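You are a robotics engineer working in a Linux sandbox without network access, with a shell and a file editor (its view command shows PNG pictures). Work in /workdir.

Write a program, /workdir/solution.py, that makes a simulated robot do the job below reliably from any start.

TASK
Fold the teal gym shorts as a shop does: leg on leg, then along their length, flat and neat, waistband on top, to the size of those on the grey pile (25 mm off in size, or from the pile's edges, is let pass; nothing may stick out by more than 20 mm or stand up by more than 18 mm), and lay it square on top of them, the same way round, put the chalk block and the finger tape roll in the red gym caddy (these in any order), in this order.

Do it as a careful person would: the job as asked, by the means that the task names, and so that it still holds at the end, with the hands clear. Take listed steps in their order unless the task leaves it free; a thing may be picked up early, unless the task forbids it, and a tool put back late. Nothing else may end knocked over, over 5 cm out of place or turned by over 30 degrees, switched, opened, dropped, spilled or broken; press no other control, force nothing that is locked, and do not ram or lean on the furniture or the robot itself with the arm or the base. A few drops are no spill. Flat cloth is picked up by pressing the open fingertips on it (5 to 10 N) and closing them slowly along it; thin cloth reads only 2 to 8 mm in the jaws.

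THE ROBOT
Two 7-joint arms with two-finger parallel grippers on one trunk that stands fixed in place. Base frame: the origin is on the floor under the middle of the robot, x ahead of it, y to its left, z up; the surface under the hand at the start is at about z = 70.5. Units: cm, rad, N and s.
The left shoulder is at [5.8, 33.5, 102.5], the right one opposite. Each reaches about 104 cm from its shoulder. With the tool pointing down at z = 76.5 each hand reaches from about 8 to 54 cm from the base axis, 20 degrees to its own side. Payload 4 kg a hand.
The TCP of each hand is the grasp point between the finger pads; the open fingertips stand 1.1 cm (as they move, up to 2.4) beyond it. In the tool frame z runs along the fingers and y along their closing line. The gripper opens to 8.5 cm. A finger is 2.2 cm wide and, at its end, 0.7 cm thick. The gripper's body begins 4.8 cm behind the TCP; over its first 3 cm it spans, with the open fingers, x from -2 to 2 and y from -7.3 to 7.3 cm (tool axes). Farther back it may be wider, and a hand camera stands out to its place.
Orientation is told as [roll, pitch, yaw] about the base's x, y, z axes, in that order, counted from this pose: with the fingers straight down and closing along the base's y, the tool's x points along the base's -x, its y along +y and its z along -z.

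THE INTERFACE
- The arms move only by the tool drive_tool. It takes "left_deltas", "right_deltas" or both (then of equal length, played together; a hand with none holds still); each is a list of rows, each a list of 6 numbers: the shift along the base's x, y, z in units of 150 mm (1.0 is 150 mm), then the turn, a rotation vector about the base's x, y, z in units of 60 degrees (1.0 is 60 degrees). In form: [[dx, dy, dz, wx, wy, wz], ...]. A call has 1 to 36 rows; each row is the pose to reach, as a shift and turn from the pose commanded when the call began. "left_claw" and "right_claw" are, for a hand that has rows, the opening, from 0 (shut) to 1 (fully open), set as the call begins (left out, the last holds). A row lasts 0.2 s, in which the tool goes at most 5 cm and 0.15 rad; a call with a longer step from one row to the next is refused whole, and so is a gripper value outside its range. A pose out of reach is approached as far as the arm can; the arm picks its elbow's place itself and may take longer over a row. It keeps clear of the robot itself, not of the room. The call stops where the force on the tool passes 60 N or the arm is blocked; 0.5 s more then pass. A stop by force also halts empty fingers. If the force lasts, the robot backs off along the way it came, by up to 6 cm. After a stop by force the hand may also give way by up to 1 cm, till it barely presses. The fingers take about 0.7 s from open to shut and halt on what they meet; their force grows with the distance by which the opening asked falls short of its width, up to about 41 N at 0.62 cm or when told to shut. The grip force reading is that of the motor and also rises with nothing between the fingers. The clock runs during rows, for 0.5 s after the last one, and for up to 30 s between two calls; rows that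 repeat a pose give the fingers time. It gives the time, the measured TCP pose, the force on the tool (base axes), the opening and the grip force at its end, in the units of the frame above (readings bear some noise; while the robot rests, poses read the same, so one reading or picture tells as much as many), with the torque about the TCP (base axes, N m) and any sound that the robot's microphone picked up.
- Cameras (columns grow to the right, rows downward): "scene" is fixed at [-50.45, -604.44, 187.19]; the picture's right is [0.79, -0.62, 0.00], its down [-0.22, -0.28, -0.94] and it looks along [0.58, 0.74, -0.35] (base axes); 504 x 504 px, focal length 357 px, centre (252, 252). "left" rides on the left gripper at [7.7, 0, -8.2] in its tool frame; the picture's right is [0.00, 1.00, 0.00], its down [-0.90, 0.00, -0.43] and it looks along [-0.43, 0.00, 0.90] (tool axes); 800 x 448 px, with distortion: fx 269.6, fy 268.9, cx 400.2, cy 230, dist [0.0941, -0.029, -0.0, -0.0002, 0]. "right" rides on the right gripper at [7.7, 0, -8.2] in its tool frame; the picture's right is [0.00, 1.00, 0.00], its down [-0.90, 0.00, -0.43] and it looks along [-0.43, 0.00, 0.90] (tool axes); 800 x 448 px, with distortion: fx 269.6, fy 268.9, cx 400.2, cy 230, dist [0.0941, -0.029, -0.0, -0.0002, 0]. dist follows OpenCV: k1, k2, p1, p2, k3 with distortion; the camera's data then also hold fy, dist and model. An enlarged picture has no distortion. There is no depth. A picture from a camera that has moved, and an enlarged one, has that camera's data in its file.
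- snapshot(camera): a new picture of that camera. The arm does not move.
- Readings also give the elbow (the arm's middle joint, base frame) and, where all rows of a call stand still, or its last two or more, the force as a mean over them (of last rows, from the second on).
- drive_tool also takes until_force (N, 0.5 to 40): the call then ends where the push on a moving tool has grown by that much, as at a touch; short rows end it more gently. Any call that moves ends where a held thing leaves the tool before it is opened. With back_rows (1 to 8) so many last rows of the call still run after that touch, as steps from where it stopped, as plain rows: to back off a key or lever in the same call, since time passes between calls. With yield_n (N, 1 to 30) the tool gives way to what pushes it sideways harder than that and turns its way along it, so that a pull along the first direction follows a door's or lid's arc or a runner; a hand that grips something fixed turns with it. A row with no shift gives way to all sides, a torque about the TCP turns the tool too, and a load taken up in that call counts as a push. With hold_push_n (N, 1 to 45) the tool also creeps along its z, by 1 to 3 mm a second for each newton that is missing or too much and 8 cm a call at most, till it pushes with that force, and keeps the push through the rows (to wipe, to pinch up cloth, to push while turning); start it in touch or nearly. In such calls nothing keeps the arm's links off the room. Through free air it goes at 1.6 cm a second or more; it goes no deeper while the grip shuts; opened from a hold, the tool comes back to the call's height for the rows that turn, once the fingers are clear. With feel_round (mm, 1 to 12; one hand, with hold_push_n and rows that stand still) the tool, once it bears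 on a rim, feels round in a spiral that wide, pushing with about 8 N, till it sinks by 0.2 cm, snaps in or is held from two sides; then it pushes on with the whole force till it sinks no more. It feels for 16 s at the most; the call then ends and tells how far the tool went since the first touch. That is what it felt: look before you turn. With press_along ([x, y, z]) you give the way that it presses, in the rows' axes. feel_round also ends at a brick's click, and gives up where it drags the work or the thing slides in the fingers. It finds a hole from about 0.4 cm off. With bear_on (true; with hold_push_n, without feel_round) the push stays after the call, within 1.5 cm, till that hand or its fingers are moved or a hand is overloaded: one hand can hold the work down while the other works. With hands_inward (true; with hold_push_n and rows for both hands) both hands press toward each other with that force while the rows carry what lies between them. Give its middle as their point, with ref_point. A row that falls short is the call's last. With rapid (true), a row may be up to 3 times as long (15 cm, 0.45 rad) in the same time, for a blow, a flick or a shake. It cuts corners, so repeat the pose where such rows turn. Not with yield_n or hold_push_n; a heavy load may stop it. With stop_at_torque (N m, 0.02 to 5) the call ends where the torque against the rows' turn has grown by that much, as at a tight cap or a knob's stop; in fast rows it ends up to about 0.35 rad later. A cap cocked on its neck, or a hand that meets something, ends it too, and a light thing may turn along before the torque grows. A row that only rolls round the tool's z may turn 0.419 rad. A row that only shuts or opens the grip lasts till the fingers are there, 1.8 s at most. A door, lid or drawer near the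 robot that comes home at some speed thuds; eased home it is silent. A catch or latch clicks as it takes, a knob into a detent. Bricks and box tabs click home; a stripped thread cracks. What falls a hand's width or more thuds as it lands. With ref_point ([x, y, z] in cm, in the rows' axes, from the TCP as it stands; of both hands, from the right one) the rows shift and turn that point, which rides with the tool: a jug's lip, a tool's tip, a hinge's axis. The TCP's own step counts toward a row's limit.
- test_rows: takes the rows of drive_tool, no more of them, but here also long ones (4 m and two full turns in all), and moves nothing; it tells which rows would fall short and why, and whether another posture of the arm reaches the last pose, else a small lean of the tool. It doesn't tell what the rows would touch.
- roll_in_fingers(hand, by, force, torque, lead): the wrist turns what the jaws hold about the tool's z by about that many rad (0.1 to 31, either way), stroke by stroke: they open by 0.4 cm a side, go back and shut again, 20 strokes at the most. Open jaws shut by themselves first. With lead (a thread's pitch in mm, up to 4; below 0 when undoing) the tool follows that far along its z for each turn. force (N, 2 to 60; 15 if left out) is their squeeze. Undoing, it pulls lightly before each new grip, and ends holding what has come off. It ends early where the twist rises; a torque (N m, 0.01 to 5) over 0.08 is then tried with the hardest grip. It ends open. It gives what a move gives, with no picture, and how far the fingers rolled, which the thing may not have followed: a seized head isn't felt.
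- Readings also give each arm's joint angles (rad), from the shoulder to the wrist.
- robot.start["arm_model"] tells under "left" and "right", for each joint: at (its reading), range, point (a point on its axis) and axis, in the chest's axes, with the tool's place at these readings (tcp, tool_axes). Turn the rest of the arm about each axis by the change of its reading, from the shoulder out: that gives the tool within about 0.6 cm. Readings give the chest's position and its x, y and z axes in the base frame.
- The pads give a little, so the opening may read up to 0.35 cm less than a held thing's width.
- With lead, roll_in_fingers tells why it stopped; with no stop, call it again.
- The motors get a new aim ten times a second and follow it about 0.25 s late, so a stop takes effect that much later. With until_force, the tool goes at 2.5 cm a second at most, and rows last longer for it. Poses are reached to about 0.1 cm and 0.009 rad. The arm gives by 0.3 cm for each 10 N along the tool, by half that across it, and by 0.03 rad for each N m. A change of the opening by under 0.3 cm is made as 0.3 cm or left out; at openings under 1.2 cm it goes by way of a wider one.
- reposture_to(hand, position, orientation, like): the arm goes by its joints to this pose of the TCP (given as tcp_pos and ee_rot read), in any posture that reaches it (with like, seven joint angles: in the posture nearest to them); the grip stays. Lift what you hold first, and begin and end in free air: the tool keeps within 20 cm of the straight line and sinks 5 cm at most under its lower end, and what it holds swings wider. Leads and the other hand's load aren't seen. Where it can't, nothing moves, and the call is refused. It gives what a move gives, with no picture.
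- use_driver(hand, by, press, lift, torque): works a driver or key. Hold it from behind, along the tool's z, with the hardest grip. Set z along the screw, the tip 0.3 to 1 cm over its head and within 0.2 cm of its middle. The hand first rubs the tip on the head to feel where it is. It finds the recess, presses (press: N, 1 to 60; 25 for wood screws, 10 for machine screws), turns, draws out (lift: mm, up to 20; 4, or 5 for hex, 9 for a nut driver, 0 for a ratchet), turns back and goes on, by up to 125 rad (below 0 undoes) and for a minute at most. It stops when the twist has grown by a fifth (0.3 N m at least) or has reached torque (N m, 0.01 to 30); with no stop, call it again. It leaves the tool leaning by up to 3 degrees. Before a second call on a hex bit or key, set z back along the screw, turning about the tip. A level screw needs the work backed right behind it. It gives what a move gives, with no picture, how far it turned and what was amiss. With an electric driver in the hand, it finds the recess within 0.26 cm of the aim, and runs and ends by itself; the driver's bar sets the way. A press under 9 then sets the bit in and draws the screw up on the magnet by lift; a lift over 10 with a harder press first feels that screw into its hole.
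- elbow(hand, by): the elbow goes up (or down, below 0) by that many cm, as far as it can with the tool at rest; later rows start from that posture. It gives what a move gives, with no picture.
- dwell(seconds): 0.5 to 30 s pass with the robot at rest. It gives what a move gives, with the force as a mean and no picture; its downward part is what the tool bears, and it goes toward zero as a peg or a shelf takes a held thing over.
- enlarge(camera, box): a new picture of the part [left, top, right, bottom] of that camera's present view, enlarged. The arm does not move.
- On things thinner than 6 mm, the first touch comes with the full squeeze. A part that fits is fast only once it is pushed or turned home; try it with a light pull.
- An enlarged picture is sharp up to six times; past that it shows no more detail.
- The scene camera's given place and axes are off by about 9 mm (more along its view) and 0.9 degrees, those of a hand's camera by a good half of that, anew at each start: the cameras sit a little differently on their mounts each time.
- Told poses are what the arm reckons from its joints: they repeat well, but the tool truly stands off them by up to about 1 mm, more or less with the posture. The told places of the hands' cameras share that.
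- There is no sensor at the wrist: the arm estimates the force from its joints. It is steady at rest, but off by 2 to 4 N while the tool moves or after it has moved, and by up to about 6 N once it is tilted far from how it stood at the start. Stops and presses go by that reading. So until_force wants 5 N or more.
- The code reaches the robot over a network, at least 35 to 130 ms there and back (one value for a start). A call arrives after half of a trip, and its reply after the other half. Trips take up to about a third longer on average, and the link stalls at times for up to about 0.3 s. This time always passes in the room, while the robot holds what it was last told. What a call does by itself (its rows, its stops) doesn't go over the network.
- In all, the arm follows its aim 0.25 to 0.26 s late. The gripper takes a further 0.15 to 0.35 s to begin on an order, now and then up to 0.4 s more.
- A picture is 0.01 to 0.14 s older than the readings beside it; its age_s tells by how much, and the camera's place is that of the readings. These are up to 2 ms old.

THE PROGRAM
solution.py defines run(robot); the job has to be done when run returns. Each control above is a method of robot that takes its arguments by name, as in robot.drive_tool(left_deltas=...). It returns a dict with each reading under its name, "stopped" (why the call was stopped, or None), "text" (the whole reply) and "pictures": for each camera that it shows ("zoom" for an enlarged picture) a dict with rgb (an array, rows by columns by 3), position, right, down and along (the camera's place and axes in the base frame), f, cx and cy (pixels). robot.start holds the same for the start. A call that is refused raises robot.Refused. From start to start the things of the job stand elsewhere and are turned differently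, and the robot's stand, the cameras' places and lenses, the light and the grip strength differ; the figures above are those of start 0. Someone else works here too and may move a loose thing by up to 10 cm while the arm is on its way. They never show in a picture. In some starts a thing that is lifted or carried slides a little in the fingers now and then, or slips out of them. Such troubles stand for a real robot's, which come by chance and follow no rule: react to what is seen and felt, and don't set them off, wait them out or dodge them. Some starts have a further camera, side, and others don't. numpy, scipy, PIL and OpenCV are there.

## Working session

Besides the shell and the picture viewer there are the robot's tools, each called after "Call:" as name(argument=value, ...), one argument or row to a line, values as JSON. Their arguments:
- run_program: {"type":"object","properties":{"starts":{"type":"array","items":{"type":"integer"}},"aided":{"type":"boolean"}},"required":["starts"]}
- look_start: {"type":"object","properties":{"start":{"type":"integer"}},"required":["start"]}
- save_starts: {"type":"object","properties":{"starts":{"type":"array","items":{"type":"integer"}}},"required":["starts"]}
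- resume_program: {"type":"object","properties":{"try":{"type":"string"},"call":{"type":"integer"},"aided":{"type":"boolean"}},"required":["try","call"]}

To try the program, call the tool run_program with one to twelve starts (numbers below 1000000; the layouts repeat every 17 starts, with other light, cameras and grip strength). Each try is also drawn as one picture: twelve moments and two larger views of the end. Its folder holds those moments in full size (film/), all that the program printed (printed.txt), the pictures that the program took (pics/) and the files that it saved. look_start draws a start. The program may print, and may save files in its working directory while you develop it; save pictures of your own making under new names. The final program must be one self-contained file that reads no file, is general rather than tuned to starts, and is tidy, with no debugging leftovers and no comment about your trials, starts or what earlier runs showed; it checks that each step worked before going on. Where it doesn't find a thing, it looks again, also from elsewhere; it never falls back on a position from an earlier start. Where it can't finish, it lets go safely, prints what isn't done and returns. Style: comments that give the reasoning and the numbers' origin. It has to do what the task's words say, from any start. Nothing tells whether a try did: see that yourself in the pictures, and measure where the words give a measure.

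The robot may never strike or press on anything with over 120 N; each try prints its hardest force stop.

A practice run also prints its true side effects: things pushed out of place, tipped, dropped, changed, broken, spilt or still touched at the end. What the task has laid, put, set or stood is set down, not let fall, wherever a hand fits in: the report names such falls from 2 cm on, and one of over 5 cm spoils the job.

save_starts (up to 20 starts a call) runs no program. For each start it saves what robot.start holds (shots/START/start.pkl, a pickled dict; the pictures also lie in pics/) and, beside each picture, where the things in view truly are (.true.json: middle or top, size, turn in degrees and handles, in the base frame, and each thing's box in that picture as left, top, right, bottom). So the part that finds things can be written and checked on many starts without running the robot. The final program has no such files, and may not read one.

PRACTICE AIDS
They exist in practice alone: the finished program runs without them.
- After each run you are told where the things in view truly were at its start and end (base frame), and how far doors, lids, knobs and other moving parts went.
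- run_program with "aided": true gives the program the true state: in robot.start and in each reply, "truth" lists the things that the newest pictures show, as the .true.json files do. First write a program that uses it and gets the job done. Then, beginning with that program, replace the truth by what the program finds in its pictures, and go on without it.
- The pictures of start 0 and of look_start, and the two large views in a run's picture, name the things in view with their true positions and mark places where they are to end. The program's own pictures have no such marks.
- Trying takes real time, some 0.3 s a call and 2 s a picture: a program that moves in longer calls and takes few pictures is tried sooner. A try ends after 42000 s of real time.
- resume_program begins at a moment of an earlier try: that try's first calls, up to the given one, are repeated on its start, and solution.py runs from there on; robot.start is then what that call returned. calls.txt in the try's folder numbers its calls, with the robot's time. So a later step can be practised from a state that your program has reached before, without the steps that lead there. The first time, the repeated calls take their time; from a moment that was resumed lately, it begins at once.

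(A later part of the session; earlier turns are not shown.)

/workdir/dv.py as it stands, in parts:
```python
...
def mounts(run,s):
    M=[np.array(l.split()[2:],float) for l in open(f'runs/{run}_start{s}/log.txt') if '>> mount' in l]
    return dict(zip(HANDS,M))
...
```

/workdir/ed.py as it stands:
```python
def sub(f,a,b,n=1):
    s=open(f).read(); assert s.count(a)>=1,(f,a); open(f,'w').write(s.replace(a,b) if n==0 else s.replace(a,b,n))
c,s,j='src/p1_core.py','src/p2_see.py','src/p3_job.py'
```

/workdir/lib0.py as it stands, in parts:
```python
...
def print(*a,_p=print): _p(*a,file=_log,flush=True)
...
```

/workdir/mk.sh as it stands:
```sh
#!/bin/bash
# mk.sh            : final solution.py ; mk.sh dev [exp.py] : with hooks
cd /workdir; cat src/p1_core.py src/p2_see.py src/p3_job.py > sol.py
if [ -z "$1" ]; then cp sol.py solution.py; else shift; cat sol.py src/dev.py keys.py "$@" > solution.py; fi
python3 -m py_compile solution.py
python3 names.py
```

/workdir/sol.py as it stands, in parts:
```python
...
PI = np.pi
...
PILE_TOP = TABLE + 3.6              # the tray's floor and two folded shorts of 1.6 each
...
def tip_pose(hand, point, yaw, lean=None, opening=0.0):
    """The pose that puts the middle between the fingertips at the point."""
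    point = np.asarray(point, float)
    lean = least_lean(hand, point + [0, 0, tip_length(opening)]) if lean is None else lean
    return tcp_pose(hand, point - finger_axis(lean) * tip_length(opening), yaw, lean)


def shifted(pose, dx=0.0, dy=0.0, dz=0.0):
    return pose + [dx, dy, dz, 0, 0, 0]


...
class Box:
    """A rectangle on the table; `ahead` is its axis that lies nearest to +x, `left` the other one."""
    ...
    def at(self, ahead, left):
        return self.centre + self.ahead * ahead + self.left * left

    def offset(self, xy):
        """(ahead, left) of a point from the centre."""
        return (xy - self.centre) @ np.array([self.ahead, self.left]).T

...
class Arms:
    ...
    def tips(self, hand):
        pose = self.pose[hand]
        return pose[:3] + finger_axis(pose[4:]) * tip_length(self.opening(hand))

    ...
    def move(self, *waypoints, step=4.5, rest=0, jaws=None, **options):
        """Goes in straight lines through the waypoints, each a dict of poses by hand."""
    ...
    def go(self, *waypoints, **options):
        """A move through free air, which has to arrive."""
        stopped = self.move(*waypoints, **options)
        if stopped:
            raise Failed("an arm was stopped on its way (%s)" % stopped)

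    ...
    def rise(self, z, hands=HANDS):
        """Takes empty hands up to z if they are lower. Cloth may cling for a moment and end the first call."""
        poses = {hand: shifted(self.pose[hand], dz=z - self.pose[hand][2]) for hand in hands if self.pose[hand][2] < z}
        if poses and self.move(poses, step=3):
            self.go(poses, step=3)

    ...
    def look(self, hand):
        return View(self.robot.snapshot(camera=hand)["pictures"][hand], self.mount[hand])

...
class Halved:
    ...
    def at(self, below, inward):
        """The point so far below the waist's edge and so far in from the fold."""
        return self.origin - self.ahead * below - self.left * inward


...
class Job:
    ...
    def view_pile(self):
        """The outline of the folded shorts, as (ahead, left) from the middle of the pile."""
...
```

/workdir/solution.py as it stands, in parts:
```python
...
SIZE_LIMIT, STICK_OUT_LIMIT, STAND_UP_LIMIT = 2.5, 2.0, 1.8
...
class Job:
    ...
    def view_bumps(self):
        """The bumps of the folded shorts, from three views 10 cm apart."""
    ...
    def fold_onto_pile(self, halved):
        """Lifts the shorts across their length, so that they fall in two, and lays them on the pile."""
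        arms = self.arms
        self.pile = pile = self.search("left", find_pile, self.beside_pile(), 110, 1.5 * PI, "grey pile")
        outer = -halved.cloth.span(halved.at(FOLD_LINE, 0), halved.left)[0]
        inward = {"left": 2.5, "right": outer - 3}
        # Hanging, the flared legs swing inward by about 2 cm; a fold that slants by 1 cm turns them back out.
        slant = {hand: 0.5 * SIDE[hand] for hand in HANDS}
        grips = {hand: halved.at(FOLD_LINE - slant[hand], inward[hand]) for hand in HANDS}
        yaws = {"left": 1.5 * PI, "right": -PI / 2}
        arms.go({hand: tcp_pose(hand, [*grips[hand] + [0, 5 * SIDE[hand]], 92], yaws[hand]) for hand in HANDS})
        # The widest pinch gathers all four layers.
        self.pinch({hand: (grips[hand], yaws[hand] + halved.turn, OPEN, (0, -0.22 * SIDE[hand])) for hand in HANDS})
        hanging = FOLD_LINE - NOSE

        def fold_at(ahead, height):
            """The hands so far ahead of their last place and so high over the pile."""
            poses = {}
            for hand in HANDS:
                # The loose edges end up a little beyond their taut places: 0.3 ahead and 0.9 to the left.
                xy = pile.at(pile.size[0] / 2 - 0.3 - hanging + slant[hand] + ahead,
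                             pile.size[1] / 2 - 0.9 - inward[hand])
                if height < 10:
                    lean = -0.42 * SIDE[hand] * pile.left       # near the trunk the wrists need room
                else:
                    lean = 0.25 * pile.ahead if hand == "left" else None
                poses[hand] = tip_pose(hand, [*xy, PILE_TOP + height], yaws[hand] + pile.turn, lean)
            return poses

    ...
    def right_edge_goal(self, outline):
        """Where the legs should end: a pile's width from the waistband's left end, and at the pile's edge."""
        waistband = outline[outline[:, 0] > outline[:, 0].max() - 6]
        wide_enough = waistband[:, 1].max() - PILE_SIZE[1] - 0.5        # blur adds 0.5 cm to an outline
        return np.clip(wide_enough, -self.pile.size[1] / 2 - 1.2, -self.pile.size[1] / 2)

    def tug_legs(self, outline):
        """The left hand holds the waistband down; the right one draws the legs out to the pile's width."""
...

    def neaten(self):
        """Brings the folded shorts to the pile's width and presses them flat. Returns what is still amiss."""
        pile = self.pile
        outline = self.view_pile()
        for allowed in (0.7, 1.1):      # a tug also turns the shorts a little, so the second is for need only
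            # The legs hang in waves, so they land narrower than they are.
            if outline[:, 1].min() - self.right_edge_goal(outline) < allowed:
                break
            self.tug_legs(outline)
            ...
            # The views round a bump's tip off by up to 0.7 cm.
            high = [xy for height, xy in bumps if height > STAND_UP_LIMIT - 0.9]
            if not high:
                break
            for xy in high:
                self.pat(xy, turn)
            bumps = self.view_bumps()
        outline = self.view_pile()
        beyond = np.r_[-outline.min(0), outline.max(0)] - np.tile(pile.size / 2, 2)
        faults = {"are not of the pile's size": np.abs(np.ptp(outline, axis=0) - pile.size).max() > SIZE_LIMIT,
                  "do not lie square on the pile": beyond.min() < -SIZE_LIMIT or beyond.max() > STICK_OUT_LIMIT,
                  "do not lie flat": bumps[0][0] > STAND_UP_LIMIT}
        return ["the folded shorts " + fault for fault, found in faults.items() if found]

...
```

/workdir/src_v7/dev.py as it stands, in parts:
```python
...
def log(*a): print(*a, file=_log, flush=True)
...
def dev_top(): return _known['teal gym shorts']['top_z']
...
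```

View /workdir/tmp/a.png

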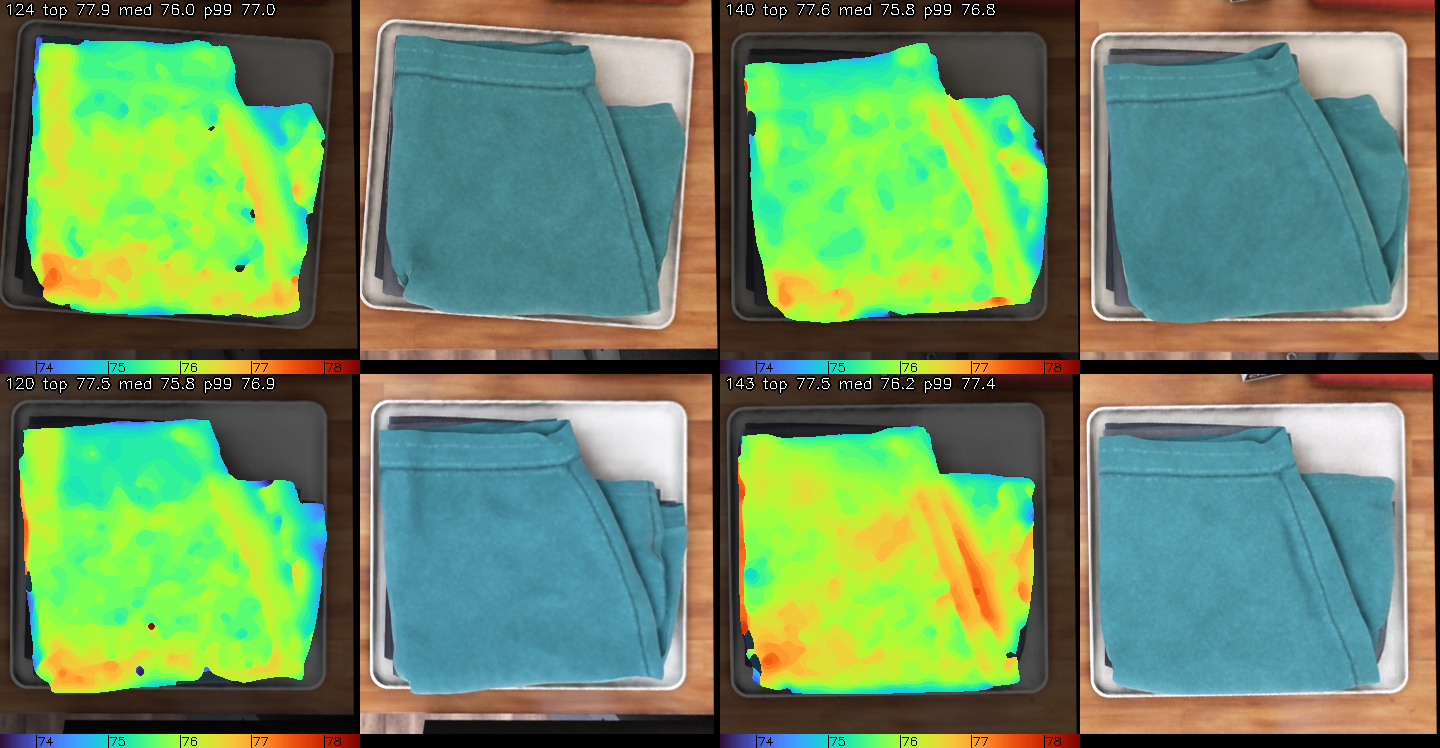

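```bash
cd /workdir && cat > x12.tpl <<'E'

MOUNTS=__M__
def dev_main(robot):
    job=Job(robot); arms=job.arms
    y=robot.start['left_tcp_pos'][1]
    K=min(MOUNTS,key=lambda k:abs(MOUNTS[k][0]-y)); _,m,c,turn=MOUNTS[K]; log('VAR',K)
    arms.mount['left']=np.array(m); job.pile=Box(np.array([[1,1],[-1,-1]])*1.,turn); job.pile.centre=np.array(c); job.pile.size=np.array([27.4,30.4]); job.lane=c[1]-47
    def pat(xy,turn,opening,force):
        down = tip_pose("left", [*xy, PILE_TOP +0.1], job.pile.turn + turn + PI / 2, None, opening)
        arms.go({"left": shifted(down, dz=6.5)}, {"left": shifted(down, dz=4)}, jaws={"left": opening})
        arms.move({"left": down}, step=0.5, until_force=force); z=arms.tips('left')[2]
        arms.rise(down[2] + 6.5, ["left"]); arms.look('left'); log('PAT',np.round(job.pile.offset(xy)-C,1),'%.2f'%turn,opening,force,'z %.1f'%z,dev_top())
    o=job.view_pile(); C=o[np.argmax(o@[-1,1])]; log('CORNER',C)
    for a,i,t,w in ((2.2,1.4,PI,2.2),(2.2,2.3,PI/2,2.2),(2.2,1.2,PI,1.2),(2.2,1.4,PI/2,1.2),(2.2,1.2,PI/2,0),(1.5,0.8,PI,2.2),(3,1,PI,2.2),(2.2,1.2,PI,0)):
        pat(job.pile.at(C[0]+a,C[1]-i),t,w,12)
    job.view_pile()
E
python3 - <<'E'
from dv import *
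M={}
for s in (124,140,120):
    L=open(f'runs/030_start{s}/log.txt').read()
    b=re.findall(r'find_pile Box\(\[\s*([\d.]+)\s+([\d.]+)\s*\] \[.*?\] ([-\d.]+)',L)[-1]
    M[s]=(float(b[1])+0.3,mounts('030',s)['left'].tolist(),[float(b[0]),float(b[1])],float(np.radians(float(b[2]))))
    print(s,re.findall(r'(\d+) drive view_pile',L)[-1],M[s][0])
t=open('x12.tpl').read().replace('__M__',repr(M)); open('x12.py','w').write(t)
E
./mk.sh dev x12.py
```

```text
124 162 42.529999999999994
140 201 44.4
120 146 34.97
```

Call:
resume_program(
  try="030_start124",
  call=162,
  aided=true,
)

```text
start 124: the program ran to its end; ended at 315 s after 39 calls; force stops 0; side effects: none; picture: runs/031_start124/film.png
truly, at the start (base frame, cm): teal gym shorts middle [50.5, -2.3, 74.0], its own corners (two of the hem, then the upper outer ends) [[55.4, -3.4, 70.6], [54.9, 8.4, 70.6], [43.8, 9.6, 71.0], [41.5, -5.2, 70.7]], the middle of its top edge [48.4, 5.4, 70.6], 18% lying open; chalk block middle [69.8, 45.3, 72.0], turned -108.0 degrees; red gym caddy top [67.9, 31.3, 70.9], turned -92.0 degrees; finger tape roll middle [68.5, 53.5, 71.7], turned -92.0 degrees; folded gym shorts middle [42.7, 41.4, 73.3], turned -93.0 degrees; folded gym shorts middle [41.8, 41.8, 71.7], turned -96.0 degrees; linen tray middle [43.1, 41.9, 71.1], turned -95.0 degrees; gym caddy middle [67.9, 31.3, 72.7], turned -92.0 degrees; coffee mill crank middle [59.0, -53.7, 90.3], turned to 0.0 degrees (shut 0.0, open 360.0); coffee pad middle [70.0, -37.5, 72.3], turned 0.0 degrees; coffee mill middle [59.0, -47.0, 78.8], turned -90.0 degrees; coffee pad middle [70.0, -37.5, 71.1], turned 0.0 degrees; coffee mill drawer middle [56.8, -47.0, 73.7], slid to 0.0 (shut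 0.0, open 7.5); coffee dripper middle [80.7, -42.8, 86.4], turned 170.0 degrees
truly, at the end (base frame, cm): teal gym shorts middle [41.9, 43.1, 75.0], its own corners (two of the hem, then the upper outer ends) [[45.6, 28.9, 74.3], [50.3, 27.1, 73.8], [56.8, 37.6, 73.8], [55.2, 38.2, 75.6]], the middle of its top edge [57.3, 55.7, 75.5], 31% lying open; chalk block middle [69.8, 45.3, 72.0], turned -108.0 degrees; red gym caddy top [67.9, 31.3, 70.9], turned -92.0 degrees; finger tape roll middle [68.5, 53.5, 71.7], turned -92.0 degrees; folded gym shorts middle [42.7, 41.5, 73.3], turned -93.0 degrees; folded gym shorts middle [41.8, 41.8, 71.7], turned -96.0 degrees; linen tray middle [43.1, 41.9, 71.1], turned -95.0 degrees
truly, parts that move: coffee mill crank turns from 0 (shut) to 360 (open) degrees: 0 at the start, 0 to 0 on the way, 0 at the end; coffee mill drawer slides from 0 (shut) to 75 (open) mm: 0 at the start, 0 to 0 on the way, 0 at the end
```

Call:
resume_program(
  try="030_start140",
  call=201,
  aided=true,
)

```text
start 140: the program ran to its end; ended at 375 s after 39 calls; force stops 0; side effects: none; picture: runs/032_start140/film.png
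truly, at the start (base frame, cm): teal gym shorts middle [55.5, -2.3, 74.0], its own corners (two of the hem, then the upper outer ends) [[60.4, -3.4, 70.6], [59.9, 8.4, 70.6], [48.8, 9.6, 71.0], [46.5, -5.2, 70.7]], the middle of its top edge [53.4, 5.4, 70.6], 18% lying open; chalk block middle [70.7, 43.8, 72.0], turned -81.0 degrees; red gym caddy top [72.3, 28.6, 70.9], turned -93.0 degrees; finger tape roll middle [72.4, 53.3, 71.7], turned -79.0 degrees; coffee mill crank middle [64.0, -53.7, 90.3], turned to 0.0 degrees (shut 0.0, open 360.0); coffee mill middle [64.0, -47.0, 78.8], turned -90.0 degrees; coffee mill drawer middle [61.8, -47.0, 73.7], slid to 0.0 (shut 0.0, open 7.5); folded gym shorts middle [47.8, 43.5, 73.3], turned -89.0 degrees; coffee pad middle [75.0, -37.5, 72.3], turned 0.0 degrees; gym caddy middle [72.3, 28.6, 72.7], turned -93.0 degrees; folded gym shorts middle [47.0, 43.2, 71.7], turned -91.0 degrees; linen tray middle [48.2, 44.0, 71.1], turned -90.0 degrees; coffee pad middle [75.0, -37.5, 71.1], turned 0.0 degrees; coffee dripper middle [85.7, -42.8, 86.4], turned 170.0 degrees
truly, at the end (base frame, cm): teal gym shorts middle [46.6, 44.6, 75.0], its own corners (two of the hem, then the upper outer ends) [[51.8, 31.7, 74.3], [55.5, 32.4, 74.3], [60.8, 39.5, 74.6], [59.8, 43.0, 76.3]], the middle of its top edge [59.7, 58.6, 74.6], 30% lying open; chalk block middle [70.7, 43.8, 72.0], turned -81.0 degrees; red gym caddy top [72.3, 28.6, 70.9], turned -93.0 degrees; finger tape roll middle [72.4, 53.3, 71.7], turned -79.0 degrees; folded gym shorts middle [47.9, 43.5, 73.3], turned -89.0 degrees; folded gym shorts middle [47.1, 43.2, 71.7], turned -91.0 degrees; linen tray middle [48.2, 44.0, 71.1], turned -90.0 degrees
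truly, parts that move: coffee mill crank turns from 0 (shut) to 360 (open) degrees: 0 at the start, 0 to 0 on the way, 0 at the end; coffee mill drawer slides from 0 (shut) to 75 (open) mm: 0 at the start, 0 to 0 on the way, 0 at the end
```

```bash
cd /workdir; grep -hE "^(VAR|PAT|CORNER|PACKET|real|Trace)" runs/031_start124/log.txt runs/032_start140/log.txt | cut -c1-200
```

```text
VAR 124
PACKET near/right [-14.2  -15.33] far/left [14.24 14.81] size [28.44 30.14] pile [27.4 30.4] top 77.9
CORNER [-13.12  11.86]
PAT [ 2.2 -1.4] 3.14 2.2 12 z 75.2 77.4
PAT [ 2.2 -2.3] 1.57 2.2 12 z 75.3 77.1
PAT [ 2.2 -1.2] 3.14 1.2 12 z 75.3 77.2
PAT [ 2.2 -1.4] 1.57 1.2 12 z 75.3 77.1
PAT [ 2.2 -1.2] 1.57 0 12 z 75.2 77.1
PAT [ 1.5 -0.8] 3.14 2.2 12 z 75.2 77.1
PAT [ 3. -1.] 3.14 2.2 12 z 75.3 77.2
PAT [ 2.2 -1.2] 3.14 0 12 z 75.2 77.2
PACKET near/right [-14.16 -15.34] far/left [14.31 14.81] size [28.47 30.15] pile [27.4 30.4] top 77.2
real 603
VAR 140
PACKET near/right [-14.38 -15.63] far/left [13.88 15.25] size [28.25 30.88] pile [27.4 30.4] top 77.6
CORNER [-12.5  12.5]
PAT [ 2.2 -1.4] 3.14 2.2 12 z 75.2 77.1
PAT [ 2.2 -2.3] 1.57 2.2 12 z 75.1 77.0
PAT [ 2.2 -1.2] 3.14 1.2 12 z 75.2 76.9
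PAT [ 2.2 -1.4] 1.57 1.2 12 z 75.2 77.0
PAT [ 2.2 -1.2] 1.57 0 12 z 75.1 76.9
PAT [ 1.5 -0.8] 3.14 2.2 12 z 75.2 76.8
PAT [ 3. -1.] 3.14 2.2 12 z 75.2 76.8
PAT [ 2.2 -1.2] 3.14 0 12 z 75.2 76.8
PACKET near/right [-14.38 -15.63] far/left [13.88 15.12] size [28.25 30.75] pile [27.4 30.4] top 76.8
real 877
```

```bash
cd /workdir && rm -rf src_v8 && cp -r src src_v8 && python3 - <<'E'
from ed import *
sub(j,"0.3 ahead and 0.9 to the left.","0.3 ahead and 1.2 to the left.")
sub(j,"pile.size[1] / 2 - 0.9 - inward[hand])","pile.size[1] / 2 - 1.2 - inward[hand])")
sub(j,"        # Hanging, the flared legs swing inward by about 2 cm; a fold that slants by 1 cm turns them back out.",
      "        # Hanging, the flared legs swing inward; a fold that slants by 1 cm turns them part of the way back.")
sub(j,"        return np.clip(wide_enough, -self.pile.size[1] / 2 - 1.2, -self.pile.size[1] / 2)",
      "        return np.clip(wide_enough, -self.pile.size[1] / 2 - 1.2, -self.pile.size[1] / 2 - 0.3)")
a=open(j).read()
i=a.index('    def neaten(self):'); k=a.index('        beyond = np.r_[-outline.min(0)')
a=a[:i]+'''    def press_flat(self, outline):
        """Pats the folded shorts down where they are bent, then wherever a bump is still seen."""
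        pile, packet = self.pile, Box(outline)
        across, along, seam = PI / 2, PI, PI + 0.3
        # The bends are the cross fold, creased where the jaws held it; the side seam, which runs at 0.3 rad
        # from that fold's right end to the waist's corner; the legs' outer edge; and the first fold.
        for ahead, inward, turn in ((3.3, 3.2, across), (2.7, 11, across), (2.7, 22.5, across), (3, 26, across),
                                    (8, 23.3, seam), (12, 22, seam), (16, 20.7, seam), (24, 18.2, along),
                                    (17, 27, along), (6.5, 26, seam), (23.5, 2.8, along), (12, 2.8, along),
                                    (5, 2.8, along), (2.6, 6, across)):
            self.pat(pile.at(*packet.at(ahead - packet.size[0] / 2, packet.size[1] / 2 - inward)), turn)
        for turn in (across, along):
            # The views round a bump's tip off by up to 0.7 cm.
            high = [xy for height, xy in self.view_bumps() if height > STAND_UP_LIMIT - 0.9]
            if not high:
                break
            for xy in high:
                self.pat(xy, turn)
        # The corner where the folds cross is the stiffest, and a pat beside it lifts it, so it comes last.
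        outline = self.view_pile()
        corner = outline[np.argmax(outline @ [-1, 1])]
        for ahead, inward, turn in ((2.2, 1.4, along), (2.2, 2.3, across), (1.6, 1.0, along)):
            self.pat(pile.at(*corner + [ahead, -inward]), turn)

    def neaten(self):
        """Brings the folded shorts to the pile's width and presses them flat. Returns what is still amiss."""
        pile = self.pile
        outline = self.view_pile()
        for allowed in (0.7, 1.1):      # a tug also turns the shorts a little, so the second is for need only
            # The legs hang in waves, so they land narrower than they are.
            if outline[:, 1].min() - self.right_edge_goal(outline) < allowed:
                break
            self.tug_legs(outline)
            outline = self.view_pile()
        self.press_flat(outline)
        bumps, outline = self.view_bumps(), self.view_pile()
'''+a[k:]
open(j,'w').write(a)
E
./mk.sh; awk 'length>120' solution.py; grep -n -i -E "start[^\.]|trial|debug|truth|open\(" solution.py; sed -n '/def fold_onto_pile/,/def fold_shorts/p' solution.py; python3 -c "
for n in range(204,216): print(n,n%17,end='; ')"
```

```text
226:        self.readings = dict(robot.start)
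549:    def is_open(self):
658:        views = {hand: [View(self.robot.start["pictures"][hand], arms.mount[hand])] for hand in HANDS}
874:    def lay_open(self):
951:                if spread and spread.is_open():
957:                    self.lay_open()
962:                    self.lay_open()
    def fold_onto_pile(self, halved):
        """Lifts the shorts across their length, so that they fall in two, and lays them on the pile."""
        arms = self.arms
        self.pile = pile = self.search("left", find_pile, self.beside_pile(), 110, 1.5 * PI, "grey pile")
        outer = -halved.cloth.span(halved.at(FOLD_LINE, 0), halved.left)[0]
        inward = {"left": 2.5, "right": outer - 3}
        # Hanging, the flared legs swing inward; a fold that slants by 1 cm turns them part of the way back.
        slant = {hand: 0.5 * SIDE[hand] for hand in HANDS}
        grips = {hand: halved.at(FOLD_LINE - slant[hand], inward[hand]) for hand in HANDS}
        yaws = {"left": 1.5 * PI, "right": -PI / 2}
        arms.go({hand: tcp_pose(hand, [*grips[hand] + [0, 5 * SIDE[hand]], 92], yaws[hand]) for hand in HANDS})
        # The widest pinch gathers all four layers.
        self.pinch({hand: (grips[hand], yaws[hand] + halved.turn, OPEN, (0, -0.22 * SIDE[hand])) for hand in HANDS})
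        hanging = FOLD_LINE - NOSE

        def fold_at(ahead, height):
            """The hands so far ahead of their last place and so high over the pile."""
            poses = {}
            for hand in HANDS:
                # The loose edges end up a little beyond their taut places: 0.3 ahead and 1.2 to the left.
                xy = pile.at(pile.size[0] / 2 - 0.3 - hanging + slant[hand] + ahead,
                             pile.size[1] / 2 - 1.2 - inward[hand])
                if height < 10:
                    lean = -0.42 * SIDE[hand] * pile.left       # near the trunk the wrists need room
                else:
                    lean = 0.25 * pile.ahead if hand == "left" else None
                poses[hand] = tip_pose(hand, [*xy, PILE_TOP + height], yaws[hand] + pile.turn, lean)
            return poses

        arms.go(arms.raised(15), arms.raised(31), fold_at(hanging, hanging + 4), step=3.5, rest=2)
        self.check_hold(HANDS)
        # Coming toward the robot as they sink, the hands leave the legs below and the waist on top.
        arms.go(fold_at(hanging, hanging - 1), fold_at(2.5, 3), fold_at(0, 1.6), step=2.5)
        arms.set_jaws({hand: 3.5 for hand in HANDS})

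    def fold_shorts(self):
204 0; 205 1; 206 2; 207 3; 208 4; 209 5; 210 6; 211 7; 212 8; 213 9; 214 10; 215 11; 
```

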